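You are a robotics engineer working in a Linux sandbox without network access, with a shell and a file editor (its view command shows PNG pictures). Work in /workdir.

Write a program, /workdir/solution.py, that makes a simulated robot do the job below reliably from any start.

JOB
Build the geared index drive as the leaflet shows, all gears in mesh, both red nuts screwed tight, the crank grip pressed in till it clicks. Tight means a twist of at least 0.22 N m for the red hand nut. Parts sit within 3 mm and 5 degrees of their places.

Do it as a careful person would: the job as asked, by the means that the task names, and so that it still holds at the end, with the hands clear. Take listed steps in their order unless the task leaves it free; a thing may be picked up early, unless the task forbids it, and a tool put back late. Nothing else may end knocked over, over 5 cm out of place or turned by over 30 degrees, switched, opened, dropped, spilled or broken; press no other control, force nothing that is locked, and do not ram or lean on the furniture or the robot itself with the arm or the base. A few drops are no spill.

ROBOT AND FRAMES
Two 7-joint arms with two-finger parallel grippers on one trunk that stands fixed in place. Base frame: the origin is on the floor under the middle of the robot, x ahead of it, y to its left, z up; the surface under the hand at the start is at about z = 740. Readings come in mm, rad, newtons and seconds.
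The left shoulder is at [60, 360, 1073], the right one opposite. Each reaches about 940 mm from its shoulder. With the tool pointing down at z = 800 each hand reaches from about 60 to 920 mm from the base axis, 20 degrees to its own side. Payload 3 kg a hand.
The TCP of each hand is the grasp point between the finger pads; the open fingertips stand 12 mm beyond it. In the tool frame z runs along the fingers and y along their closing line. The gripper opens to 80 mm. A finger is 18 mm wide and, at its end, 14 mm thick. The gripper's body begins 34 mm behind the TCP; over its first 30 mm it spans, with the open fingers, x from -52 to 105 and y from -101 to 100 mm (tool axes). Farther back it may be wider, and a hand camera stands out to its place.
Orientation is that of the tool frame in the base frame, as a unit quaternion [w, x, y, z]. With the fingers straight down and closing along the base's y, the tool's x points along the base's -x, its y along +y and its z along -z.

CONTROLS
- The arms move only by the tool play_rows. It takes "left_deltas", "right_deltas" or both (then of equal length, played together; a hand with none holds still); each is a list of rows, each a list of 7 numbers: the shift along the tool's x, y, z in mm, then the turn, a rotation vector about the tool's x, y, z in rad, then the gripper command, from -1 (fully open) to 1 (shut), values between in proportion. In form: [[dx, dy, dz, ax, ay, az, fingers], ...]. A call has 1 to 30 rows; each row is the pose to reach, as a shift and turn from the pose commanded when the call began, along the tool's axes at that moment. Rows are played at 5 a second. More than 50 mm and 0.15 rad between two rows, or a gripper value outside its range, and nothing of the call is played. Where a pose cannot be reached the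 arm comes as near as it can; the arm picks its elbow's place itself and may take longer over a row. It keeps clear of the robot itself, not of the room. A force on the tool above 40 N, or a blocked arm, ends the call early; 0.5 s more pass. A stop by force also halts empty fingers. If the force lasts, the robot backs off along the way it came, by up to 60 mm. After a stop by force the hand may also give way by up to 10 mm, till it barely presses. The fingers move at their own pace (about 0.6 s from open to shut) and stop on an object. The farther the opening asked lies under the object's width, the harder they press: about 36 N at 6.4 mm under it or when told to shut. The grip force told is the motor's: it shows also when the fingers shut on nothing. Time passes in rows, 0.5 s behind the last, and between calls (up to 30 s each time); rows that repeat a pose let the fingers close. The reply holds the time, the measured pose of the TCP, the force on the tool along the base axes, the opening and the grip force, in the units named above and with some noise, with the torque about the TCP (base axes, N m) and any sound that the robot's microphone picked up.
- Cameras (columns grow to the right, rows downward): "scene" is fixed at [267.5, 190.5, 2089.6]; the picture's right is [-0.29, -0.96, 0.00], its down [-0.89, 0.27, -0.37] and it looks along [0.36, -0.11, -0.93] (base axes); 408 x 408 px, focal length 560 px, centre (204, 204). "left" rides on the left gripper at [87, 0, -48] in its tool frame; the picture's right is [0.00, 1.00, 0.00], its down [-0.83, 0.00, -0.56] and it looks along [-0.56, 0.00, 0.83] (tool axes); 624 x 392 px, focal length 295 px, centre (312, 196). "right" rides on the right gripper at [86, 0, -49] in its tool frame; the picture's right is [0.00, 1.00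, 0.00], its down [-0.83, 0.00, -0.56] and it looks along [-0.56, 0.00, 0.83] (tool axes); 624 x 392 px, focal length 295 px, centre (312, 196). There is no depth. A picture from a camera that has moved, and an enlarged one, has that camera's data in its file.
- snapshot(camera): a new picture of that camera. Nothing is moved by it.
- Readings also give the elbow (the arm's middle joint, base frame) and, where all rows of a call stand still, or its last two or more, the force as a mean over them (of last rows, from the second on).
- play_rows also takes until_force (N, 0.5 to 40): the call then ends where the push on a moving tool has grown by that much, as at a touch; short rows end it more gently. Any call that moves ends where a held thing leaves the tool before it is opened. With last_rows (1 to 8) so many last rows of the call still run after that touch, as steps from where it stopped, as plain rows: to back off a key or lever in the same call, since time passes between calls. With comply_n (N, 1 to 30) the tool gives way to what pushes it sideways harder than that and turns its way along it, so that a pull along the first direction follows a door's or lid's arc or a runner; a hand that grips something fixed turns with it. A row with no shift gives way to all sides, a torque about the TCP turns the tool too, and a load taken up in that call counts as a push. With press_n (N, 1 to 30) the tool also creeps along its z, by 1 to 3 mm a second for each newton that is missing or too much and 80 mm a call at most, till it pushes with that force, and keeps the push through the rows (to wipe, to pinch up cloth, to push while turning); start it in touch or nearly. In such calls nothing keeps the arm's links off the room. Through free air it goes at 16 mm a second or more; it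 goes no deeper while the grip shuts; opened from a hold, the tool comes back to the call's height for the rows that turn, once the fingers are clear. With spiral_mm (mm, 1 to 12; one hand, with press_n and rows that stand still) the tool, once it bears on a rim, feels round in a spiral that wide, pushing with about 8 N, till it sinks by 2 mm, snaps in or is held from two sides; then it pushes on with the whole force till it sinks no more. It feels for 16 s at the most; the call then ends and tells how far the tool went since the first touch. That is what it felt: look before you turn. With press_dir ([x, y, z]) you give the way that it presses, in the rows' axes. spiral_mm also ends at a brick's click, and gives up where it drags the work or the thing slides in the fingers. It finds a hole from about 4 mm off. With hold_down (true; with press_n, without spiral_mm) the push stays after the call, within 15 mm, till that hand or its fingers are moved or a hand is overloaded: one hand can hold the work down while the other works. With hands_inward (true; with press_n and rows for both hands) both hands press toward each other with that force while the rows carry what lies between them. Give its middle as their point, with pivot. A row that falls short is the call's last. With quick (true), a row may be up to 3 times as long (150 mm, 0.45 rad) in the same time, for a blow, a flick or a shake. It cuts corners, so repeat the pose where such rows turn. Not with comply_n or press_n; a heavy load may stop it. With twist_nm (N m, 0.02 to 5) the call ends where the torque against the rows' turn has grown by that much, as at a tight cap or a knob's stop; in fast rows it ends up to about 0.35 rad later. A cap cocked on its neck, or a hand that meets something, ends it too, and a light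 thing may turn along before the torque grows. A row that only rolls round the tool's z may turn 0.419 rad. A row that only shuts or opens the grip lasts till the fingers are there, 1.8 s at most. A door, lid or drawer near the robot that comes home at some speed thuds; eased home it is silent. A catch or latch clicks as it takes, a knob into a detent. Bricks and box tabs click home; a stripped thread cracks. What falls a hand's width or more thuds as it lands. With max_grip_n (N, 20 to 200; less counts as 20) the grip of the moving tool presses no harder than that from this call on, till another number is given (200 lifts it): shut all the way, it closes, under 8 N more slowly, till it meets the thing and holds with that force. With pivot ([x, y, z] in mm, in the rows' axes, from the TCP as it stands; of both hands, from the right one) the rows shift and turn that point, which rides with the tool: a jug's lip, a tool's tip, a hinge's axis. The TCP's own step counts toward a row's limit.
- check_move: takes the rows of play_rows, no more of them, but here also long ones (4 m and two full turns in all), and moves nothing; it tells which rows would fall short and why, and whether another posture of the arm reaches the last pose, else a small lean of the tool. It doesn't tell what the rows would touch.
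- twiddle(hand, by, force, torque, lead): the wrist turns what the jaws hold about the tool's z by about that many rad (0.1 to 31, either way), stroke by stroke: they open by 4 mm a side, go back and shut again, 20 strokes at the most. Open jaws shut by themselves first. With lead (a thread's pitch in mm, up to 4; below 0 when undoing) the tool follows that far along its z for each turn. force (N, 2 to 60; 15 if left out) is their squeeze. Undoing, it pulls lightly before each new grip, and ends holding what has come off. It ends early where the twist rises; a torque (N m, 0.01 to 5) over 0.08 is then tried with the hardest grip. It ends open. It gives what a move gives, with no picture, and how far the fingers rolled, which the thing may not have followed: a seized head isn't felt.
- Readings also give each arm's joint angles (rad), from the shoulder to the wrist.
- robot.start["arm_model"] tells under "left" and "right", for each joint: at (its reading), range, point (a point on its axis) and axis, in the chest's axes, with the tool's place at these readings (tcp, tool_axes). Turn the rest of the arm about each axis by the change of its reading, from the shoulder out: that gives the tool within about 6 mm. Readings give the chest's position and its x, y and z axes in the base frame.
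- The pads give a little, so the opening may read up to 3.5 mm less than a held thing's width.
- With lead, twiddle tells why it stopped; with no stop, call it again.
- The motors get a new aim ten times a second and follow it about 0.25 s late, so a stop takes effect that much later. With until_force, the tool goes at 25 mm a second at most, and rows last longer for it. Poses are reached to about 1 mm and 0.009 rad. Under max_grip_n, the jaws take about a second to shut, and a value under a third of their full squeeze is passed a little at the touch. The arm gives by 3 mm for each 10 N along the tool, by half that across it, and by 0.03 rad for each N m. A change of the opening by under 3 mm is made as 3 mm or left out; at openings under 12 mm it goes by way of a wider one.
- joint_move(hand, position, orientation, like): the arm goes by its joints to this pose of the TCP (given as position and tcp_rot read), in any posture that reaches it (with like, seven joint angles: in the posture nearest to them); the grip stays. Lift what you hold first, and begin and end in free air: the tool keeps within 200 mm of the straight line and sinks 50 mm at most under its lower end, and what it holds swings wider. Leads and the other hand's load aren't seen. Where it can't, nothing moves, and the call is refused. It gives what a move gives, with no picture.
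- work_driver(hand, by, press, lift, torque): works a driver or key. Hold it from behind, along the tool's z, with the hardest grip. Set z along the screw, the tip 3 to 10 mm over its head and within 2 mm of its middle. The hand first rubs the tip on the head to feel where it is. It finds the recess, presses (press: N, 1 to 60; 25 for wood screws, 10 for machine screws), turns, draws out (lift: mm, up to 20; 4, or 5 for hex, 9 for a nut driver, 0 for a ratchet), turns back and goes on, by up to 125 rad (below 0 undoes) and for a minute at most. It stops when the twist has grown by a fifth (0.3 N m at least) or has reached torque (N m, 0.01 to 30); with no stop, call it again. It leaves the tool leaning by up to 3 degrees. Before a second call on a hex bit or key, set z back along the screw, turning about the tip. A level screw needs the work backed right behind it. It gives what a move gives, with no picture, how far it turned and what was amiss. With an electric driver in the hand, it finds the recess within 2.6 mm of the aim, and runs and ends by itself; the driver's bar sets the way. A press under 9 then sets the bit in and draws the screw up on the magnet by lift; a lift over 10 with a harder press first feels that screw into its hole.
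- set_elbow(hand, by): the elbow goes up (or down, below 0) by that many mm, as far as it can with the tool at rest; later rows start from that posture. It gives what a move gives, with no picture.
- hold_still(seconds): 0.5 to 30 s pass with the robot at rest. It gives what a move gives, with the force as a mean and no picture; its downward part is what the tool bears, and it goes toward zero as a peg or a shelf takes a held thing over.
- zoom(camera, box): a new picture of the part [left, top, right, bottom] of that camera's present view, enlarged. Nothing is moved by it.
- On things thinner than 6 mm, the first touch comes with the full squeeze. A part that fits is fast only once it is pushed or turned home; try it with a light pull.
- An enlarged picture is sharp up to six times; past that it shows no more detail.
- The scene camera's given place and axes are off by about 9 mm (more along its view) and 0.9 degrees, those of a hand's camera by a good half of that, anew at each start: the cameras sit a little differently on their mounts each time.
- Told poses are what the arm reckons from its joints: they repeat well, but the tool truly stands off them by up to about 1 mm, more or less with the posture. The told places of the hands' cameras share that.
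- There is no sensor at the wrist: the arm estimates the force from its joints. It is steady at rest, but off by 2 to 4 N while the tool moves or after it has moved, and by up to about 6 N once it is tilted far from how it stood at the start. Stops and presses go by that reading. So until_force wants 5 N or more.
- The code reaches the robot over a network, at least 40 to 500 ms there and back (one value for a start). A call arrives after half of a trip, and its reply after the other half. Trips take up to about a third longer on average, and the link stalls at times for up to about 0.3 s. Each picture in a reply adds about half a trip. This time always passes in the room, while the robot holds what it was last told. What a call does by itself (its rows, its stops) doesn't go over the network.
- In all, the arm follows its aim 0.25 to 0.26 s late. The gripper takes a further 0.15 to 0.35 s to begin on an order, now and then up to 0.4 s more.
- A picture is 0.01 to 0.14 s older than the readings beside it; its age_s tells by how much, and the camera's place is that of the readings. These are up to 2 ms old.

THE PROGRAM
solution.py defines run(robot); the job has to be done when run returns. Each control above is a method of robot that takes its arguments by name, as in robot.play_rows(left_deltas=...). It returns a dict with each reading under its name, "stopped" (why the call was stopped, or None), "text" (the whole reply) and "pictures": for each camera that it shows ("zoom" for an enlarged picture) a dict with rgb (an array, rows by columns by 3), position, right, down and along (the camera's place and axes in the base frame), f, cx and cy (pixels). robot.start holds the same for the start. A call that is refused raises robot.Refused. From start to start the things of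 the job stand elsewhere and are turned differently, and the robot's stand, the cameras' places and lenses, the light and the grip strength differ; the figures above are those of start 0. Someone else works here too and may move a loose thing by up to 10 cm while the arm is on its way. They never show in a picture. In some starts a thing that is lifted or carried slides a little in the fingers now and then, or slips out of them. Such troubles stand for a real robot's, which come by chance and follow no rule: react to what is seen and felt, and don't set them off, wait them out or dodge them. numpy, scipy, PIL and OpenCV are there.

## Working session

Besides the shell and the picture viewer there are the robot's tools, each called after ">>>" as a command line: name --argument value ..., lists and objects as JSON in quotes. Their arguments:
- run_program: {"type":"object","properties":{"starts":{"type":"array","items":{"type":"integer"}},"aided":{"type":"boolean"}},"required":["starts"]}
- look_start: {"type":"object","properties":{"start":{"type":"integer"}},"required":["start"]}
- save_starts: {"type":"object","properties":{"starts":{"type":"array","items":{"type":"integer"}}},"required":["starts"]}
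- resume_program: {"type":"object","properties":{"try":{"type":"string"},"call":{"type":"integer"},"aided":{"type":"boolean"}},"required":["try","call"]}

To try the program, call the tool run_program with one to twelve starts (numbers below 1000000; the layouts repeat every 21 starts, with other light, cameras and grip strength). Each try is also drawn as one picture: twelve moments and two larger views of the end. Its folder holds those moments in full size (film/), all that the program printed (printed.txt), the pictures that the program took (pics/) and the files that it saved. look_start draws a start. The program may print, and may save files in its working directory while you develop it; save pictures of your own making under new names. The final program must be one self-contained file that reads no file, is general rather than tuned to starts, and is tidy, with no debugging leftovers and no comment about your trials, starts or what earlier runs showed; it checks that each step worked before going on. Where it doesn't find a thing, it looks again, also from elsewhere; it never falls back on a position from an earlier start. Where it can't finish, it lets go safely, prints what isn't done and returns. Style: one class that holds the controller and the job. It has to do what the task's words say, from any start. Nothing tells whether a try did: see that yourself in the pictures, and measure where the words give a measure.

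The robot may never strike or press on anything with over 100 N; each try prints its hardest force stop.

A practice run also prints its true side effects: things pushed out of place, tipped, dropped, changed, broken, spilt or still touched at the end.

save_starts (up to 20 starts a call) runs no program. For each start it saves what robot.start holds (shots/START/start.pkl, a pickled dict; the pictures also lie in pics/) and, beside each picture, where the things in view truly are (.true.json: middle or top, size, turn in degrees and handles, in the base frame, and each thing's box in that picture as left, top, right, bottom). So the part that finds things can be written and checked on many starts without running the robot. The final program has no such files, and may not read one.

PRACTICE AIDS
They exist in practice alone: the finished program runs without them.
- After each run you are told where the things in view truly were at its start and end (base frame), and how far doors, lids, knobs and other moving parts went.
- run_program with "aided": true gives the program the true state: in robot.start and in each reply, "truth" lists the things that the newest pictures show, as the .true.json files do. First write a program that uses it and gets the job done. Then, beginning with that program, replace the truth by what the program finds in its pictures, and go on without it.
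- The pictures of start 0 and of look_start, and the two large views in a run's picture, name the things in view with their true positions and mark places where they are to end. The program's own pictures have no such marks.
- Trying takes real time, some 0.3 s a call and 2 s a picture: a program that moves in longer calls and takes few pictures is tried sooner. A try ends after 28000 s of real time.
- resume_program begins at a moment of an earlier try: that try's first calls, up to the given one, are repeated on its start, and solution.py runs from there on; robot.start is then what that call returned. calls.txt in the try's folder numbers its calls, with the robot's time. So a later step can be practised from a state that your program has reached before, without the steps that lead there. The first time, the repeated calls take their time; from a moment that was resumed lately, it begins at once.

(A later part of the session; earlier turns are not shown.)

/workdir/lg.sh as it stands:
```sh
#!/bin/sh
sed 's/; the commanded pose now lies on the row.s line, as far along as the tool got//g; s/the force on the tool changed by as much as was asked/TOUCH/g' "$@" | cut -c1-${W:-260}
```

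>>> run_program --starts '[126,127,128,129,130,131,132,133,134,135,136]' --aided true

```text
start 126: the program ran to its end; ended at 1509 s after 665 calls; force stops 0; side effects: none; picture: runs/029_start126/film.png
truly, at the start (base frame, mm): short white spacer middle [655.0, 321.0, 753.0], turned -73.0 degrees; short white spacer middle [637.0, 378.0, 753.0], turned -73.0 degrees; tall blue spacer middle [620.0, 436.0, 759.0], turned -73.0 degrees; middle gear middle [644.0, -158.0, 752.0], turned -103.0 degrees; crank gear middle [895.0, 293.0, 760.0], turned -98.0 degrees; walnut pinion middle [648.0, -308.0, 746.0], turned -109.0 degrees; marked index gear middle [796.0, -334.0, 752.0], turned -88.0 degrees; beech pillar middle [717.0, 339.0, 771.0], turned -73.0 degrees; beech pillar middle [700.0, 397.0, 771.0], turned -73.0 degrees; cherry bridge middle [861.0, 22.0, 746.0], turned -91.0 degrees; crank arm middle [848.0, 401.0, 746.0], turned -87.0 degrees; red hand nut middle [765.0, -174.0, 749.0], turned -60.0 degrees; red hand nut middle [828.0, -178.0, 749.0], turned -69.0 degrees; crank grip middle [683.0, 454.0, 771.0], turned -73.0 degrees; peg board middle [668.0, 390.0, 751.0], turned -73.0 degrees; drive base middle [730.0, 70.0, 785.0], turned -90.0 degrees
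truly, at the end (base frame, mm): middle gear middle [749.0, 114.0, 778.0], turned 180.0 degrees; crank gear middle [687.0, 150.0, 786.0], turned -77.0 degrees; walnut pinion middle [749.0, 114.0, 784.0], turned -90.0 degrees; marked index gear middle [749.0, 30.0, 791.0], turned -84.0 degrees; beech pillar middle [749.0, 181.0, 780.0], turned -82.0 degrees; beech pillar middle [749.0, -49.0, 780.0], turned -158.0 degrees; cherry bridge middle [749.0, 66.0, 809.0], turned -90.0 degrees; crank arm middle [684.0, 163.0, 800.0], turned 103.0 degrees; red hand nut middle [749.0, 181.0, 824.0], turned -51.0 degrees; red hand nut middle [749.0, -49.0, 824.0], turned -115.0 degrees; crank grip middle [679.0, 181.0, 816.0], turned -103.0 degrees; peg board middle [668.0, 390.0, 751.0], turned -73.0 degrees
Trouble: the nut isn't where it was seen
Trouble: the base doesn't show clearly
Trouble: the nut slipped out of the fingers
The drive is built.

start 127: the program ran to its end; ended at 1496 s after 634 calls; force stops 0; side effects: none; picture: runs/029_start127/film.png
truly, at the start (base frame, mm): short white spacer middle [563.0, 281.0, 753.0], turned -95.0 degrees; short white spacer middle [568.0, 341.0, 753.0], turned -95.0 degrees; tall blue spacer middle [573.0, 401.0, 759.0], turned -95.0 degrees; middle gear middle [680.0, -161.0, 752.0], turned -79.0 degrees; crank gear middle [823.0, 317.0, 760.0], turned -86.0 degrees; walnut pinion middle [575.0, -316.0, 746.0], turned -94.0 degrees; marked index gear middle [811.0, -330.0, 752.0], turned -109.0 degrees; beech pillar middle [628.0, 276.0, 771.0], turned -95.0 degrees; beech pillar middle [633.0, 336.0, 771.0], turned -95.0 degrees; cherry bridge middle [864.0, 87.0, 746.0], turned -91.0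 degrees; crank arm middle [761.0, 431.0, 746.0], turned -73.0 degrees; red hand nut middle [819.0, -124.0, 749.0], turned -72.0 degrees; red hand nut middle [801.0, -211.0, 749.0], turned -72.0 degrees; crank grip middle [638.0, 396.0, 771.0], turned -95.0 degrees; peg board middle [601.0, 341.0, 751.0], turned -95.0 degrees; drive base middle [730.0, 70.0, 785.0], turned -90.0 degrees
truly, at the end (base frame, mm): middle gear middle [749.0, 114.0, 778.0], turned 91.0 degrees; crank gear middle [687.0, 150.0, 786.0], turned -78.0 degrees; walnut pinion middle [749.0, 114.0, 784.0], turned -89.0 degrees; marked index gear middle [749.0, 30.0, 791.0], turned -71.0 degrees; beech pillar middle [750.0, -49.0, 780.0], turned -154.0 degrees; beech pillar middle [749.0, 181.0, 780.0], turned -110.0 degrees; cherry bridge middle [750.0, 66.0, 809.0], turned -90.0 degrees; crank arm middle [684.0, 163.0, 800.0], turned 102.0 degrees; red hand nut middle [749.0, -49.0, 824.0], turned -116.0 degrees; red hand nut middle [749.0, 181.0, 824.0], turned -52.0 degrees; crank grip middle [680.0, 180.0, 816.0], turned -114.0 degrees; peg board middle [601.0, 340.0, 751.0], turned -95.0 degrees
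Trouble: the crank arm slipped out of the fingers
Trouble: the crank grip didn't go down
The drive is built.

start 128: the program ran to its end; ended at 1207 s after 558 calls; force stops 0; side effects: none; picture: runs/029_start128/film.png
truly, at the start (base frame, mm): short white spacer middle [588.0, 330.0, 753.0], turned -102.0 degrees; short white spacer middle [600.0, 389.0, 753.0], turned -102.0 degrees; tall blue spacer middle [612.0, 448.0, 759.0], turned -102.0 degrees; middle gear middle [608.0, -163.0, 752.0], turned -63.0 degrees; crank gear middle [787.0, 275.0, 760.0], turned -81.0 degrees; walnut pinion middle [636.0, -332.0, 746.0], turned -84.0 degrees; marked index gear middle [836.0, -289.0, 752.0], turned -101.0 degrees; beech pillar middle [652.0, 317.0, 771.0], turned -102.0 degrees; beech pillar middle [664.0, 376.0, 771.0], turned -102.0 degrees; cherry bridge middle [877.0, 42.0, 746.0], turned -87.0 degrees; crank arm middle [891.0, 386.0, 746.0], turned -100.0 degrees; red hand nut middle [717.0, -158.0, 749.0], turned -79.0 degrees; red hand nut middle [802.0, -146.0, 749.0], turned -128.0 degrees; crank grip middle [676.0, 434.0, 771.0], turned -102.0 degrees; peg board middle [632.0, 385.0, 751.0], turned -102.0 degrees; drive base middle [730.0, 70.0, 785.0], turned -90.0 degrees
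truly, at the end (base frame, mm): middle gear middle [751.0, 114.0, 778.0], turned -90.0 degrees; crank gear middle [688.0, 150.0, 786.0], turned -78.0 degrees; walnut pinion middle [751.0, 113.0, 784.0], turned 0.0 degrees; marked index gear middle [750.0, 30.0, 791.0], turned -72.0 degrees; beech pillar middle [750.0, 181.0, 780.0], turned -126.0 degrees; beech pillar middle [751.0, -49.0, 780.0], turned 155.0 degrees; cherry bridge middle [751.0, 66.0, 809.0], turned -90.0 degrees; crank arm middle [686.0, 163.0, 800.0], turned 102.0 degrees; red hand nut middle [750.0, -49.0, 824.0], turned -120.0 degrees; red hand nut middle [751.0, 181.0, 824.0], turned -118.0 degrees; crank grip middle [682.0, 180.0, 816.0], turned -116.0 degrees; peg board middle [632.0, 385.0, 751.0], turned -102.0 degrees
The drive is built.

start 129: the program ran to its end; ended at 1555 s after 611 calls; force stops 0; side effects: none; picture: runs/029_start129/film.png
truly, at the start (base frame, mm): short white spacer middle [594.0, 294.0, 753.0], turned -83.0 degrees; short white spacer middle [587.0, 353.0, 753.0], turned -83.0 degrees; tall blue spacer middle [580.0, 413.0, 759.0], turned -83.0 degrees; middle gear middle [685.0, -179.0, 752.0], turned -91.0 degrees; crank gear middle [795.0, 288.0, 760.0], turned -106.0 degrees; walnut pinion middle [684.0, -321.0, 746.0], turned -97.0 degrees; marked index gear middle [847.0, -305.0, 752.0], turned -79.0 degrees; beech pillar middle [659.0, 301.0, 771.0], turned -83.0 degrees; beech pillar middle [652.0, 361.0, 771.0], turned -83.0 degrees; cherry bridge middle [877.0, 82.0, 746.0], turned -82.0 degrees; crank arm middle [832.0, 421.0, 746.0], turned -104.0 degrees; red hand nut middle [864.0, -97.0, 749.0], turned -93.0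 degrees; red hand nut middle [781.0, -158.0, 749.0], turned -91.0 degrees; crank grip middle [645.0, 421.0, 771.0], turned -83.0 degrees; peg board middle [619.0, 360.0, 751.0], turned -83.0 degrees; drive base middle [730.0, 70.0, 785.0], turned -90.0 degrees
truly, at the end (base frame, mm): middle gear middle [749.0, 114.0, 778.0], turned -90.0 degrees; crank gear middle [687.0, 151.0, 786.0], turned -76.0 degrees; walnut pinion middle [749.0, 114.0, 784.0], turned -90.0 degrees; marked index gear middle [749.0, 30.0, 791.0], turned -36.0 degrees; beech pillar middle [749.0, 181.0, 780.0], turned -83.0 degrees; beech pillar middle [749.0, -49.0, 780.0], turned -172.0 degrees; cherry bridge middle [749.0, 66.0, 809.0], turned -90.0 degrees; crank arm middle [683.0, 163.0, 800.0], turned 104.0 degrees; red hand nut middle [749.0, 181.0, 824.0], turned 64.0 degrees; red hand nut middle [749.0, -49.0, 824.0], turned -57.0 degrees; crank grip middle [679.0, 181.0, 816.0], turned -97.0 degrees; peg board middle [619.0, 360.0, 751.0], turned -83.0 degrees
Trouble: the crank arm isn't where it was seen
The drive is built.

start 130: the program ran to its end; ended at 1378 s after 582 calls; force stops 0; side effects: none; picture: runs/029_start130/film.png
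truly, at the start (base frame, mm): short white spacer middle [598.0, 309.0, 753.0], turned -94.0 degrees; short white spacer middle [603.0, 369.0, 753.0], turned -94.0 degrees; tall blue spacer middle [607.0, 428.0, 759.0], turned -94.0 degrees; middle gear middle [619.0, -166.0, 752.0], turned -48.0 degrees; crank gear middle [847.0, 312.0, 760.0], turned -63.0 degrees; walnut pinion middle [661.0, -315.0, 746.0], turned -78.0 degrees; marked index gear middle [834.0, -332.0, 752.0], turned -63.0 degrees; beech pillar middle [663.0, 304.0, 771.0], turned -94.0 degrees; beech pillar middle [668.0, 364.0, 771.0], turned -94.0 degrees; cherry bridge middle [865.0, 24.0, 746.0], turned -96.0 degrees; crank arm middle [815.0, 427.0, 746.0], turned -104.0 degrees; red hand nut middle [792.0, -119.0, 749.0], turned -78.0 degrees; red hand nut middle [861.0, -144.0, 749.0], turned -102.0 degrees; crank grip middle [672.0, 424.0, 771.0], turned -94.0 degrees; drive base middle [730.0, 70.0, 785.0], turned -90.0 degrees; peg board middle [635.0, 369.0, 751.0], turned -94.0 degrees
truly, at the end (base frame, mm): middle gear middle [749.0, 114.0, 778.0], turned -71.0 degrees; crank gear middle [687.0, 150.0, 786.0], turned -113.0 degrees; walnut pinion middle [749.0, 114.0, 784.0], turned 19.0 degrees; marked index gear middle [749.0, 30.0, 791.0], turned -30.0 degrees; beech pillar middle [749.0, 180.0, 780.0], turned -110.0 degrees; cherry bridge middle [749.0, 65.0, 809.0], turned -90.0 degrees; crank arm middle [692.0, 162.0, 800.0], turned 67.0 degrees; red hand nut middle [749.0, -49.0, 824.0], turned -177.0 degrees; red hand nut middle [749.0, 181.0, 824.0], turned -112.0 degrees; crank grip middle [699.0, 178.0, 817.0], turned -118.0 degrees; peg board middle [635.0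, 369.0, 751.0], turned -94.0 degrees
Trouble: the crank gear isn't seen in its place
The drive is built.

start 131: the program ran to its end; ended at 1374 s after 597 calls; force stops 0; side effects: none; picture: runs/029_start131/film.png
truly, at the start (base frame, mm): short white spacer middle [606.0, 324.0, 753.0], turned -101.0 degrees; short white spacer middle [617.0, 383.0, 753.0], turned -101.0 degrees; tall blue spacer middle [628.0, 442.0, 759.0], turned -101.0 degrees; middle gear middle [618.0, -171.0, 752.0], turned -53.0 degrees; crank gear middle [799.0, 283.0, 760.0], turned -101.0 degrees; walnut pinion middle [713.0, -351.0, 746.0], turned -43.0 degrees; marked index gear middle [845.0, -309.0, 752.0], turned -85.0 degrees; beech pillar middle [670.0, 312.0, 771.0], turned -101.0 degrees; beech pillar middle [681.0, 371.0, 771.0], turned -101.0 degrees; cherry bridge middle [868.0, 36.0, 746.0], turned -90.0 degrees; crank arm middle [771.0, 413.0, 746.0], turned -78.0 degrees; red hand nut middle [725.0, -175.0, 749.0], turned -74.0 degrees; red hand nut middle [865.0, -134.0, 749.0], turned -60.0 degrees; crank grip middle [692.0, 430.0, 771.0], turned -101.0 degrees; drive base middle [730.0, 70.0, 785.0], turned -90.0 degrees; peg board middle [650.0, 379.0, 751.0], turned -101.0 degrees
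truly, at the end (base frame, mm): middle gear middle [749.0, 114.0, 778.0], turned -90.0 degrees; crank gear middle [687.0, 150.0, 786.0], turned -75.0 degrees; walnut pinion middle [750.0, 114.0, 784.0], turned 0.0 degrees; marked index gear middle [749.0, 30.0, 791.0], turned -84.0 degrees; beech pillar middle [749.0, 181.0, 780.0], turned -126.0 degrees; beech pillar middle [749.0, -50.0, 780.0], turned 156.0 degrees; cherry bridge middle [750.0, 66.0, 809.0], turned -90.0 degrees; crank arm middle [683.0, 162.0, 800.0], turned 105.0 degrees; red hand nut middle [749.0, 181.0, 824.0], turned -56.0 degrees; red hand nut middle [749.0, -49.0, 824.0], turned -59.0 degrees; crank grip middle [678.0, 180.0, 815.0], turned -114.0 degrees; peg board middle [650.0, 379.0, 751.0], turned -101.0 degrees
Trouble: the grasp of the crank gear failed
The drive is built.

start 132: the program ran to its end; ended at 1426 s after 605 calls; force stops 0; side effects: none; picture: runs/029_start132/film.png
truly, at the start (base frame, mm): short white spacer middle [667.0, 274.0, 753.0], turned -79.0 degrees; short white spacer middle [655.0, 333.0, 753.0], turned -79.0 degrees; tall blue spacer middle [644.0, 392.0, 759.0], turned -79.0 degrees; middle gear middle [673.0, -153.0, 752.0], turned -99.0 degrees; crank gear middle [820.0, 312.0, 760.0], turned -88.0 degrees; walnut pinion middle [668.0, -305.0, 746.0], turned -69.0 degrees; marked index gear middle [818.0, -328.0, 752.0], turned -111.0 degrees; beech pillar middle [731.0, 287.0, 771.0], turned -79.0 degrees; beech pillar middle [719.0, 346.0, 771.0], turned -79.0 degrees; cherry bridge middle [896.0, 157.0, 746.0], turned -85.0 degrees; crank arm middle [826.0, 405.0, 746.0], turned -116.0 degrees; red hand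 nut middle [810.0, -194.0, 749.0], turned -122.0 degrees; red hand nut middle [888.0, -95.0, 749.0], turned -68.0 degrees; crank grip middle [707.0, 404.0, 771.0], turned -79.0 degrees; peg board middle [687.0, 342.0, 751.0], turned -79.0 degrees; drive base middle [730.0, 70.0, 785.0], turned -90.0 degrees
truly, at the end (base frame, mm): middle gear middle [749.0, 114.0, 778.0], turned 0.0 degrees; crank gear middle [687.0, 150.0, 786.0], turned -75.0 degrees; walnut pinion middle [748.0, 114.0, 784.0], turned -90.0 degrees; marked index gear middle [749.0, 30.0, 791.0], turned -72.0 degrees; beech pillar middle [749.0, 181.0, 780.0], turned -84.0 degrees; beech pillar middle [750.0, -49.0, 780.0], turned -97.0 degrees; cherry bridge middle [749.0, 67.0, 809.0], turned -90.0 degrees; crank arm middle [683.0, 163.0, 800.0], turned 105.0 degrees; red hand nut middle [749.0, -49.0, 824.0], turned -117.0 degrees; red hand nut middle [749.0, 181.0, 824.0], turned 68.0 degrees; crank grip middle [678.0, 181.0, 816.0], turned -95.0 degrees; peg board middle [687.0, 343.0, 751.0], turned -79.0 degrees
Trouble: the white spacer slipped out of the fingers
Trouble: the pillar didn't go down
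The drive is built.

start 133: the program ran to its end; ended at 1424 s after 570 calls; force stops 0; side effects: none; picture: runs/029_start133/film.png
truly, at the start (base frame, mm): short white spacer middle [564.0, 280.0, 753.0], turned -94.0 degrees; short white spacer middle [568.0, 339.0, 753.0], turned -94.0 degrees; tall blue spacer middle [572.0, 399.0, 759.0], turned -94.0 degrees; middle gear middle [680.0, -174.0, 752.0], turned -75.0 degrees; crank gear middle [748.0, 310.0, 760.0], turned -107.0 degrees; walnut pinion middle [605.0, -295.0, 746.0], turned -110.0 degrees; marked index gear middle [833.0, -306.0, 752.0], turned -87.0 degrees; beech pillar middle [628.0, 275.0, 771.0], turned -94.0 degrees; beech pillar middle [633.0, 335.0, 771.0], turned -94.0 degrees; cherry bridge middle [880.0, 57.0, 746.0], turned -99.0 degrees; crank arm middle [776.0, 411.0, 746.0], turned -104.0 degrees; red hand nut middle [781.0, -160.0, 749.0], turned -87.0 degrees; red hand nut middle [874.0, -135.0, 749.0], turned -94.0 degrees; crank grip middle [637.0, 394.0, 771.0], turned -94.0 degrees; peg board middle [601.0, 339.0, 751.0], turned -94.0 degrees; drive base middle [730.0, 70.0, 785.0], turned -90.0 degrees
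truly, at the end (base frame, mm): middle gear middle [750.0, 114.0, 778.0], turned 90.0 degrees; crank gear middle [687.0, 150.0, 786.0], turned -76.0 degrees; walnut pinion middle [750.0, 114.0, 784.0], turned -90.0 degrees; marked index gear middle [750.0, 30.0, 791.0], turned -84.0 degrees; beech pillar middle [750.0, -49.0, 780.0], turned -157.0 degrees; beech pillar middle [750.0, 181.0, 780.0], turned -110.0 degrees; cherry bridge middle [750.0, 66.0, 809.0], turned -90.0 degrees; crank arm middle [684.0, 163.0, 800.0], turned 104.0 degrees; red hand nut middle [750.0, 181.0, 824.0], turned -53.0 degrees; red hand nut middle [750.0, -49.0, 824.0], turned -120.0 degrees; crank grip middle [680.0, 181.0, 816.0], turned -111.0 degrees; peg board middle [601.0, 339.0, 751.0], turned -94.0 degrees
The drive is built.

start 134: the program ran to its end; ended at 1544 s after 691 calls; force stops 0; side effects: none; picture: runs/029_start134/film.png
truly, at the start (base frame, mm): short white spacer middle [617.0, 318.0, 753.0], turned -77.0 degrees; short white spacer middle [603.0, 376.0, 753.0], turned -77.0 degrees; tall blue spacer middle [589.0, 435.0, 759.0], turned -77.0 degrees; middle gear middle [653.0, -199.0, 752.0], turned -82.0 degrees; crank gear middle [829.0, 291.0, 760.0], turned -89.0 degrees; walnut pinion middle [696.0, -347.0, 746.0], turned -85.0 degrees; marked index gear middle [810.0, -310.0, 752.0], turned -86.0 degrees; beech pillar middle [680.0, 333.0, 771.0], turned -77.0 degrees; beech pillar middle [666.0, 391.0, 771.0], turned -77.0 degrees; cherry bridge middle [896.0, 81.0, 746.0], turned -98.0 degrees; crank arm middle [932.0, 321.0, 746.0], turned -69.0 degrees; red hand nut middle [820.0, -181.0, 749.0], turned -83.0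 degrees; red hand nut middle [744.0, -195.0, 749.0], turned -89.0 degrees; crank grip middle [652.0, 450.0, 771.0], turned -77.0 degrees; drive base middle [730.0, 70.0, 785.0], turned -90.0 degrees; peg board middle [634.0, 386.0, 751.0], turned -77.0 degrees
truly, at the end (base frame, mm): middle gear middle [749.0, 114.0, 778.0], turned 92.0 degrees; crank gear middle [687.0, 150.0, 786.0], turned -84.0 degrees; walnut pinion middle [749.0, 113.0, 784.0], turned -88.0 degrees; marked index gear middle [749.0, 30.0, 791.0], turned -36.0 degrees; beech pillar middle [749.0, 181.0, 780.0], turned -81.0 degrees; beech pillar middle [749.0, -49.0, 780.0], turned -160.0 degrees; cherry bridge middle [749.0, 66.0, 809.0], turned -90.0 degrees; crank arm middle [685.0, 163.0, 800.0], turned 96.0 degrees; red hand nut middle [749.0, -49.0, 824.0], turned -178.0 degrees; red hand nut middle [749.0, 181.0, 824.0], turned -111.0 degrees; crank grip middle [683.0, 181.0, 817.0], turned -133.0 degrees; peg board middle [634.0, 386.0, 751.0], turned -77.0 degrees
Trouble: the blue spacer slipped out of the fingers
Trouble: the index gear slipped out of the fingers
Trouble: the bridge slipped out of the fingers
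Trouble: the bridge isn't where it was seen
Trouble: the nut isn't where it was seen
The drive is built.

start 135: the program ran to its end; ended at 1298 s after 597 calls; force stops 0; side effects: none; picture: runs/029_start135/film.png
truly, at the start (base frame, mm): short white spacer middle [627.0, 318.0, 753.0], turned -85.0 degrees; short white spacer middle [622.0, 378.0, 753.0], turned -85.0 degrees; tall blue spacer middle [617.0, 437.0, 759.0], turned -85.0 degrees; middle gear middle [684.0, -169.0, 752.0], turned -83.0 degrees; crank gear middle [888.0, 295.0, 760.0], turned -72.0 degrees; walnut pinion middle [687.0, -317.0, 746.0], turned -97.0 degrees; marked index gear middle [826.0, -282.0, 752.0], turned -89.0 degrees; beech pillar middle [692.0, 323.0, 771.0], turned -85.0 degrees; beech pillar middle [687.0, 383.0, 771.0], turned -85.0 degrees; cherry bridge middle [866.0, 97.0, 746.0], turned -83.0 degrees; crank arm middle [788.0, 356.0, 746.0], turned -114.0 degrees; red hand nut middle [856.0, -96.0, 749.0], turned -72.0 degrees; red hand nut middle [827.0, -172.0, 749.0], turned -85.0 degrees; crank grip middle [682.0, 443.0, 771.0], turned -85.0 degrees; peg board middle [654.0, 383.0, 751.0], turned -85.0 degrees; drive base middle [730.0, 70.0, 785.0], turned -90.0 degrees
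truly, at the end (base frame, mm): middle gear middle [750.0, 114.0, 778.0], turned 90.0 degrees; crank gear middle [687.0, 150.0, 786.0], turned -78.0 degrees; walnut pinion middle [750.0, 114.0, 784.0], turned -90.0 degrees; marked index gear middle [749.0, 30.0, 791.0], turned -84.0 degrees; beech pillar middle [749.0, 181.0, 780.0], turned -100.0 degrees; beech pillar middle [750.0, -49.0, 780.0], turned -174.0 degrees; cherry bridge middle [749.0, 66.0, 809.0], turned -90.0 degrees; crank arm middle [684.0, 163.0, 800.0], turned 102.0 degrees; red hand nut middle [750.0, -49.0, 824.0], turned 125.0 degrees; red hand nut middle [750.0, 181.0, 824.0], turned -120.0 degrees; crank grip middle [681.0, 180.0, 816.0], turned -102.0 degrees; peg board middle [654.0, 383.0, 751.0], turned -85.0 degrees
The drive is built.

start 136: the program ran to its end; ended at 1279 s after 588 calls; force stops 0; side effects: none; picture: runs/029_start136/film.png
truly, at the start (base frame, mm): short white spacer middle [668.0, 274.0, 753.0], turned -87.0 degrees; short white spacer middle [665.0, 334.0, 753.0], turned -87.0 degrees; tall blue spacer middle [661.0, 394.0, 759.0], turned -87.0 degrees; middle gear middle [660.0, -148.0, 752.0], turned -90.0 degrees; crank gear middle [875.0, 225.0, 760.0], turned -64.0 degrees; walnut pinion middle [640.0, -265.0, 746.0], turned -72.0 degrees; marked index gear middle [855.0, -301.0, 752.0], turned -83.0 degrees; beech pillar middle [733.0, 277.0, 771.0], turned -87.0 degrees; beech pillar middle [730.0, 337.0, 771.0], turned -87.0 degrees; cherry bridge middle [863.0, 38.0, 746.0], turned -85.0 degrees; crank arm middle [808.0, 411.0, 746.0], turned -90.0 degrees; red hand nut middle [818.0, -171.0, 749.0], turned -105.0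 degrees; red hand nut middle [749.0, -116.0, 749.0], turned -76.0 degrees; crank grip middle [726.0, 397.0, 771.0], turned -87.0 degrees; drive base middle [730.0, 70.0, 785.0], turned -90.0 degrees; peg board middle [697.0, 338.0, 751.0], turned -87.0 degrees
truly, at the end (base frame, mm): middle gear middle [750.0, 114.0, 778.0], turned -179.0 degrees; crank gear middle [687.0, 150.0, 786.0], turned -79.0 degrees; walnut pinion middle [750.0, 114.0, 784.0], turned -89.0 degrees; marked index gear middle [750.0, 29.0, 791.0], turned -84.0 degrees; beech pillar middle [750.0, 181.0, 780.0], turned -82.0 degrees; beech pillar middle [749.0, -49.0, 780.0], turned -161.0 degrees; cherry bridge middle [750.0, 66.0, 809.0], turned -90.0 degrees; crank arm middle [685.0, 163.0, 800.0], turned 101.0 degrees; red hand nut middle [750.0, -49.0, 824.0], turned -118.0 degrees; red hand nut middle [750.0, 181.0, 824.0], turned -177.0 degrees; crank grip middle [681.0, 181.0, 815.0], turned -100.0 degrees; peg board middle [697.0, 338.0, 751.0], turned -87.0 degrees
Trouble: the crank gear didn't go down
The drive is built.
```

```bash
cd /workdir && cat sl.sh && grep -n "!!\|CHECKPOINT" runs/029_start130/log.txt | cut -c1-200; grep -v "  close" runs/029_start130/log.txt | awk '/ck05/,0' | cut -c1-250 | head -150
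```

```text
#!/bin/sh
# sl.sh run from to  (call numbers)
awk -v a=$2 -v b=$3 '{ if (match($0,/^\[[0-9]+ /)) n=substr($0,2,RLENGTH-2)+0; else if (match($0,/^   <[0-9]+ /)) n=substr($0,5,RLENGTH-5)+0; if (n>=a && n<=b) print }' runs/$1/log.txt | grep -v "  close\|CHECKPOINT tr\|\]  spot \|calibration view\|^\[[0-9 s]*\]  $" | W=${W:-200} ./lg.sh
36:[76 143s]  CHECKPOINT ck00 real 734s
50:[102 214s]  CHECKPOINT ck01 real 824s
67:[129 260s]  CHECKPOINT ck02 real 885s
81:[156 304s]  CHECKPOINT ck03 real 946s
98:[182 347s]  CHECKPOINT ck04 real 1013s
113:[209 392s]  CHECKPOINT ck05 real 1077s
134:[253 470s]  CHECKPOINT ck06 real 1171s
149:[281 522s]  CHECKPOINT ck07 real 1240s
164:[310 573s]  CHECKPOINT ck08 real 1313s
179:[339 625s]  CHECKPOINT ck09 real 1402s
206:[396 743s]  CHECKPOINT ck10 real 1566s
237:[452 990s]  CHECKPOINT ck11 real 2199s
261:[489 1209s]  CHECKPOINT ck12 real 2659s
269:!! Trouble: the crank gear isn't seen in its place
270:[503 1238s]  CHECKPOINT tr0503 real 2689s
288:[543 1305s]  CHECKPOINT ck13 real 2788s
306:[581 1374s]  CHECKPOINT ck14 real 2928s
307:!! The drive is built.
[209 392s]  CHECKPOINT ck05 real 1077s
[209 392s]  ferry pinion 1.96 1.96 right 0 <660.0 -315.1 754.1 yaw 176.8 lean 180.0>
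[213 401s] o022 relocate pinion 0.97 <660.2 -315.0 740.7 yaw 12.2 lean 0.0>
[218 408s]  gripped 2.70 53.20 21.50 [0.2, -0.6, 2.6]
[219 410s]  rest <574.1 9.2 739.8 yaw 74.6 lean 0.0>
[222 416s] o023 hold pinion 0.96 <575.0 10.2 761.7 yaw 74.2 lean 0.3> moved [-0.28  0.65 -0.37] [-0.01  0.22  0.01] width 53.20
[226 423s]  direct pinion 5.52 left 0 <573.9 9.7 754.0 yaw 119.7 lean 180.0>
[230 433s] o024 relocate pinion 0.96 <573.3 9.6 740.2 yaw 74.6 lean 0.0>
[235 440s]  gripped 2.79 53.20 20.40 [1.5, 0.3, 1.9]
[240 451s] o025 fitted middle gear 0.62 <750.2 114.3 765.7 yaw 0.4 lean 0.0> local <-45.2 20.8 7.9 yaw 90.8 lean 0.0> 16
[243 456s] o026 hold pinion 0.94 <750.6 114.3 827.2 yaw 90.2 lean 0.3> moved [ 0.02 -0.07 -0.33] [0.06 0.2  0.08] width 53.20
[247 461s]  lined up [-0.03 -0.31 34.43] [ 0.27 -0.26 -0.07] short 0
[249 466s]  lowered [0.27 0.09 0.43] [-2.2, -0.9, 3.7] [0.14, 0.07, -0.17]
[253 470s] o027 fitted pinion 0.90 <750.4 114.0 778.4 yaw 90.3 lean 0.0> local <-45.0 21.0 20.6 yaw -179.3 lean 0.0> 1
[253 470s]  CHECKPOINT ck06 real 1171s
[253 470s]  direct index gear 4.20 right 12 <832.4 -331.3 767.0 yaw 176.9 lean 168.0>
[257 480s] o028 relocate index gear 0.90 <833.0 -331.4 740.7 yaw 57.0 lean 0.0>
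[262 487s]  gripped 2.59 28.30 21.10 [1.5, -2.5, 0.8]
[268 502s] o029 base 0.86 0.79 <729.7 70.2 758.3 yaw -90.2 lean 0.0>
[268 502s] o030 fitted pinion 0.78 <750.5 114.9 778.3 yaw 90.4 lean 0.0> local <-44.8 20.6 20.0 yaw -179.4 lean 0.0> 1
[271 507s] o031 hold index gear 0.84 <749.1 31.5 851.3 yaw 95.2 lean 0.1> moved [-0.31  0.58  0.12] [0.08 0.15 0.27] width 28.30
[275 512s]  lined up [ 0.14 -0.42 32.91] [-0.11  0.03  0.09] short 0
[277 518s]  lowered [-0.16 -0.32  0.01] [-0.5, -2.5, 2.3] [0.39, 0.08, 0.22]
[281 522s] o032 fitted index gear 0.80 <749.3 31.2 779.9 yaw 149.2 lean 0.0> local <38.9 19.7 21.6 yaw -120.6 lean 0.0> 3
[281 522s]  CHECKPOINT ck07 real 1240s
[281 522s]  direct pillar 2.50 left 0 <662.6 303.3 791.9 yaw 180.0 lean 180.0>
[285 532s] o033 relocate pillar 0.97 <661.6 303.2 749.7 yaw 0.2 lean 0.0>
[290 539s]  gripped 3.07 19.20 20.80 [0.9, -0.8, 2.1]
[296 549s] o034 base 0.82 0.74 <729.2 69.3 758.2 yaw -90.3 lean 0.1>
[299 554s] o035 hold pillar 0.98 <750.7 181.4 847.4 yaw -15.4 lean 0.1> moved [-0.81  0.18  0.41] [-0.07  0.06  0.  ] width 19.20
[303 558s]  lined up [ 0.44 -0.49 74.94] [-0.09  0.08  0.01] short 0
   <306 play_rows> stopped in row 7 (left hand): the force on the tool changed by as much as was asked; the commanded pose now lies on the row's line, as far along as the tool got []
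[306 568s]  lowered [ 0.54 -0.49  0.04] [-1.4, -0.2, 2.5] [0.1, -0.07, -0.23]
[310 573s] o036 fitted pillar 0.93 <749.4 181.0 758.8 yaw -15.2 lean 0.0> local <-111.8 19.5 0.8 yaw 75.1 lean 0.0> 1
[310 573s]  CHECKPOINT ck08 real 1313s
[310 573s]  direct pillar 6.30 left 12 <666.0 363.1 793.5 yaw -180.0 lean 168.0>
[313 578s] o037 relocate pillar 0.98 <665.9 363.1 749.3 yaw 0.5 lean 0.0>
[318 585s]  gripped 2.65 19.20 20.60 [-1.9, -0.5, 1.1]
[325 602s] o038 base 0.95 0.81 <729.5 69.4 757.9 yaw -90.2 lean 0.1>
[328 606s] o039 hold pillar 0.95 <749.4 -50.5 846.4 yaw -90.4 lean 0.4> moved [-0.7   0.15  0.48] [-0.38  0.16  0.08] width 19.20
[332 611s]  lined up [ 0.48 -0.86 74.74] [ 0.08 -0.01  0.15] short 0
   <335 play_rows> stopped in row 6 (left hand): the force on the tool changed by as much as was asked; the commanded pose now lies on the row's line, as far along as the tool got []
[335 620s]  lowered [ 0.58 -0.06  0.54] [-1.5, 1.0, 2.3] [0.09, 0.0, 0.12]
[339 625s] o040 fitted pillar 0.93 <749.5 -48.4 758.5 yaw -89.7 lean 0.0> local <117.7 20.3 0.6 yaw 0.5 lean 0.0> 1
[339 625s]  CHECKPOINT ck09 real 1402s
[339 625s]  slide left <874.9 107.7 766.7 yaw -6.1 lean 152.0> to <833.6 303.4 739.9 yaw -76.1 lean 0.0>
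[339 625s]  ferry crank arm 3.18 3.18 left 0 <813.1 425.6 754.1 yaw -103.8 lean 180.0>
[343 636s] o041 relocate crank arm 0.84 <813.8 426.3 739.6 yaw -103.7 lean 0.0>
[348 644s]  gripped 2.68 31.10 20.80 [-0.1, 1.1, 1.2]
[349 645s]  rest <574.6 9.4 739.9 yaw 149.8 lean 0.0>
[354 661s] o042 hold crank arm 0.79 <573.3 8.6 761.8 yaw 149.9 lean 0.1> moved [ 0.69 -0.67 -0.6 ] [-0.06  0.06 -0.  ] width 31.10
[358 667s]  slide left <874.9 107.7 766.7 yaw -6.1 lean 152.0> to <833.6 303.4 739.9 yaw -76.1 lean 0.0>
[362 678s] o043 relocate bridge 0.84 <863.6 24.1 739.9 yaw -96.0 lean 0.0>
   <364 play_rows> stopped in row 7 (left hand): the force on the tool changed by as much as was asked; the commanded pose now lies on the row's line, as far along as the tool got []
[365 689s]  dragged <816.7 385.6 766.7 yaw 13.6 lean 151.4> [1.6, -5.0, 9.2]
[368 692s] o044 relocate bridge 0.89 <834.5 300.1 740.0 yaw -76.4 lean 0.0>
[368 692s]  direct bridge 5.33 left 0 <834.5 300.1 754.2 yaw 103.6 lean 180.0>
[371 699s] o045 relocate bridge 0.83 <835.4 300.3 740.1 yaw -76.4 lean 0.0>
[376 706s]  gripped 3.11 27.30 20.70 [-1.0, -0.1, 0.3]
[383 722s] o046 base 0.73 0.73 <729.6 68.0 757.5 yaw -90.1 lean 0.0>
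[386 729s] o047 hold bridge 0.78 <747.5 65.1 850.0 yaw -89.9 lean 0.2> moved [-0.24 -0.91  0.04] [ 0.01  0.22 -0.1 ] width 27.30
[390 734s]  lined up [ 0.08 -0.4  29.69] [-0.06  0.24  0.17] short 0
[392 738s]  lowered [ 0.58 -0.1   0.39] [-0.5, -1.0, 4.1] [0.3, 0.07, -0.23]
[396 743s] o048 fitted bridge 0.88 <749.7 65.3 802.7 yaw -90.1 lean 0.0> local <2.8 20.0 45.2 yaw 0.0 lean 0.0> 1
[396 743s]  CHECKPOINT ck10 real 1566s
[396 743s]  ferry nut 7.01 7.01 right 17 <858.8 -144.0 758.0 yaw -163.9 lean 163.0>
[400 753s] o049 relocate nut 0.82 <861.3 -143.9 739.9 yaw 18.1 lean 0.0>
[405 761s]  gripped 2.68 30.40 21.10 [-0.5, -2.1, -0.1]
[406 763s]  rest <574.7 88.1 739.5 yaw 44.9 lean 0.0>
[410 776s] o050 hold nut 0.81 <575.2 88.0 763.2 yaw 44.9 lean 0.4> moved [-0.45 -0.35 -1.39] [-0.12 -0.57 -0.15] width 30.40
[414 783s]  direct nut 1.00 left 0 <574.7 88.7 755.5 yaw 165.1 lean 180.0>
[418 793s] o051 relocate nut 0.82 <574.5 88.1 739.5 yaw 44.3 lean 0.0>
[423 800s]  gripped 2.76 30.40 20.90 [1.1, -0.1, 0.4]
[429 812s] o052 base 0.67 0.78 <729.4 69.1 758.0 yaw -90.3 lean 0.0>
[432 816s] o053 hold nut 0.74 <750.5 179.7 847.4 yaw 29.9 lean 0.4> moved [-0.96 -0.24 -0.32] [-0.05  0.29 -0.43] width 30.40
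[436 820s]  lined up [ 0.24 -0.5  17.2 ] [ 0.32 -0.15  0.22] short 0
   <438 play_rows> stopped in row 5 (left hand): the force on the tool changed by as much as was asked; the commanded pose now lies on the row's line, as far along as the tool got []
[438 824s]  lowered [ 0.24 -0.4   7.  ] [-0.5, 0.0, 1.6] [0.03, 0.04, -0.27]
   <445 twiddle> None ['fingers rolled: 19.199', 'strokes: 7']
[445 899s]  twiddled <749.0 180.8 835.7 yaw -51.0 lean 179.9> 4.73 47.60 [-0.1, -0.4, 1.1] [0.15, 0.21, -0.14] 19.199 7.00
   <446 twiddle> None ['fingers rolled: 15.708', 'strokes: 6']
[446 960s]  twiddled <749.4 181.3 834.6 yaw -51.3 lean 179.0> 3.63 47.20 [0.0, -0.5, 1.0] [0.07, 0.12, -0.11] 15.708 3.18
   <448 twiddle> the twist at the wrist rose to the torque asked for ['fingers rolled: 2.339', 'strokes: 3', 'stopped: the twist at the wrist rose to the torque asked for']
[448 986s]  twiddled <749.4 181.6 830.6 yaw 7.8 lean 178.9> -0.37 47.60 [1.9, -2.1, 1.7] [0.33, 0.19, -0.16] 2.339 0.05
[452 990s] o054 fitted nut 0.77 <748.2 181.9 814.5 yaw -172.7 lean 0.0> local <-113.0 18.1 56.6 yaw -82.4 lean 0.0> 1
[452 990s]  CHECKPOINT ck11 real 2199s
[452 990s]  direct nut 2.80 right 0 <791.0 -118.2 755.9 yaw -77.1 lean 180.0>
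[457 1005s] o055 relocate nut 0.84 <790.7 -118.4 740.2 yaw 42.3 lean 0.0>
[462 1012s]  gripped 2.98 30.40 21.20 [0.0, -0.3, 2.0]
[467 1021s] o056 base 0.61 0.66 <729.3 70.9 758.4 yaw -90.1 lean 0.1>
[470 1025s] o057 hold nut 0.72 <748.2 -47.1 847.1 yaw -30.1 lean 0.5> moved [0.38 0.14 0.31] [-0.11  0.46  0.24] width 30.40
[474 1030s]  lined up [ 0.66  0.54 17.23] [-0.42 -0.07  0.1 ] short 0
   <476 play_rows> stopped in row 5 (right hand): the force on the tool changed by as much as was asked; the commanded pose now lies on the row's line, as far along as the tool got []
[476 1034s]  lowered [0.26 0.24 7.03] [0.9, -1.4, 0.9] [0.29, -0.19, 0.33]
   <483 twiddle> None ['fingers rolled: 17.802', 'strokes: 7']
[483 1108s]  twiddled <749.9 -47.1 835.6 yaw 89.8 lean 179.8> 4.11 47.60 [0.3, -0.9, 0.7] [0.33, -0.06, 0.02] 17.802 7.03
   <484 twiddle> None ['fingers rolled: 15.708', 'strokes: 6']
[484 1171s]  twiddled <748.6 -48.9 832.7 yaw 89.6 lean 180.0> 1.21 47.60 [-0.4, -1.4, 1.6] [0.2, -0.28, 0.13] 15.708 3.49
   <485 twiddle> the twist at the wrist rose to the torque asked for ['fingers rolled: 4.538', 'strokes: 4', 'stopped: the twist at the wrist rose to the torque asked for']
[485 1205s]  twiddled <749.1 -49.5 831.9 yaw -116.5 lean 179.6> 0.41 47.60 [0.0, -1.9, 3.2] [0.18, -0.07, 0.03] 4.538 0.36
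[489 1209s] o058 fitted nut 0.81 <748.7 -47.9 814.5 yaw 63.0 lean 0.0> local <118.8 19.7 56.1 yaw 153.2 lean 0.0> 1
[489 1209s]  CHECKPOINT ck12 real 2659s
[489 1209s]  direct crank arm 8.85 left 0 <574.5 9.3 754.1 yaw -120.1 lean 180.0>
[493 1220s] o059 relocate crank arm 0.81 <574.4 9.4 739.8 yaw 149.9 lean 0.0>
[498 1226s]  gripped 2.36 57.40 21.20 [-0.3, -1.0, 2.3]
[503 1238s] o060 fitted crank gear 0.42 <685.7 149.7 766.3 yaw -28.2 lean 0.0> local <-78.6 -43.7 7.8 yaw 61.9 lean 0.0> 16
[503 1238s]  
!! Trouble: the crank gear isn't seen in its place
[503 1238s]  CHECKPOINT tr0503 real 2689s
[504 1242s]  rest <574.2 11.0 740.5 yaw 59.9 lean 0.0>
[507 1249s] o061 hold crank arm 0.77 <572.6 10.5 762.6 yaw 59.7 lean 0.3> moved [-0.23 -0.65 -0.27] [-0.12 -0.24  0.18] width 57.40
[513 1257s] o062 fitted crank gear 0.00 <687.0 152.1 766.5 yaw 15.1 lean 0.0> local <-81.1 -42.4 8.0 yaw 105.2 lean 0.0> 16
[517 1262s] o063 fitted crank gear 0.69 <685.2 149.2 766.6 yaw 68.5 lean 0.0> local <-78.2 -44.1 8.1 yaw 158.6 lean 0.0> 9
[517 1262s]  direct crank arm 4.10 left 0 <574.4 11.5 754.7 yaw 149.8 lean 180.0>
[520 1269s] o064 relocate crank arm 0.82 <574.0 11.7 740.1 yaw 59.7 lean 0.0>
[525 1277s]  gripped 3.40 57.70 21.30 [1.0, 1.0, 2.0]
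[530 1288s] o065 fitted crank gear 0.70 <685.6 149.7 766.3 yaw 68.6 lean 0.0> local <-78.6 -43.7 7.9 yaw 158.7 lean 0.0> 1
[533 1292s] o066 hold crank arm 0.72 <691.3 161.2 823.3 yaw 68.8 lean 0.5> moved [-0.72 -0.2   0.13] [ 0.19 -0.48  0.15] width 57.70
[537 1297s]  lined up [ 0.32  0.77 14.78] [-0.28 -0.04 -0.21] short 0
[539 1301s]  lowered [ 0.72  0.27 -0.82] [0.3, 0.1, 4.8] [0.02, 0.19, -0.11]
[543 1305s] o067 fitted crank arm 0.88 <690.2 161.7 793.8 yaw 68.2 lean 0.8> local <-90.7 -39.2 35.3 yaw 158.3 lean 0.8> 1
[543 1305s]  CHECKPOINT ck13 real 2788s
[543 1305s]  direct crank grip 0.20 left 0 <671.5 423.5 785.9 yaw -179.9 lean 180.0>
[546 1311s] o068 relocate crank grip 0.80 <671.3 423.1 750.3 yaw 0.1 lean 0.0>
[551 1318s]  gripped 3.32 19.90 20.70 [-0.4, 0.4, 0.9]
[556 1330s] o069 fitted crank arm 0.97 <690.0 161.7 793.7 yaw 67.9 lean 1.6> local <-90.6 -39.3 35.2 yaw 158.1 lean 1.6> 1
[559 1333s] o070 hold crank grip 0.82 <696.4 177.8 823.8 yaw -22.2 lean 0.3> moved [-0.16 -0.15 -0.19] [ 0.29 -0.37 -0.  ] width 19.90
[563 1338s]  lined up [-0.12 -0.35 11.99] [-0.13 -0.25 -0.14] short 0
[565 1341s]  lowered [-0.22 -0.05 -0.31] [0.7, -0.9, 4.0] [0.17, 0.1, 0.03]
[566 1345s]  pressed 13 <698.5 177.8 829.6 yaw 158.1 lean 179.7> -2.21 [-0.1, 1.8, 13.1]
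   <567 play_rows> None ['heard: snap']
[567 1348s]  pressed 16 <699.0 178.0 828.1 yaw 158.3 lean 179.7> -3.71 [1.2, 2.2, 15.9]
[574 1363s]  tip -0.51 [-2.3, -0.2, 9.2]
[581 1374s] o071 lean 0.99 <698.0 177.2 795.6 yaw 67.9 lean 0.7> local <-106.2 -31.4 37.2 yaw 158.1 lean 0.7>
[581 1374s]  CHECKPOINT ck14 real 2928s
!! The drive is built.
```

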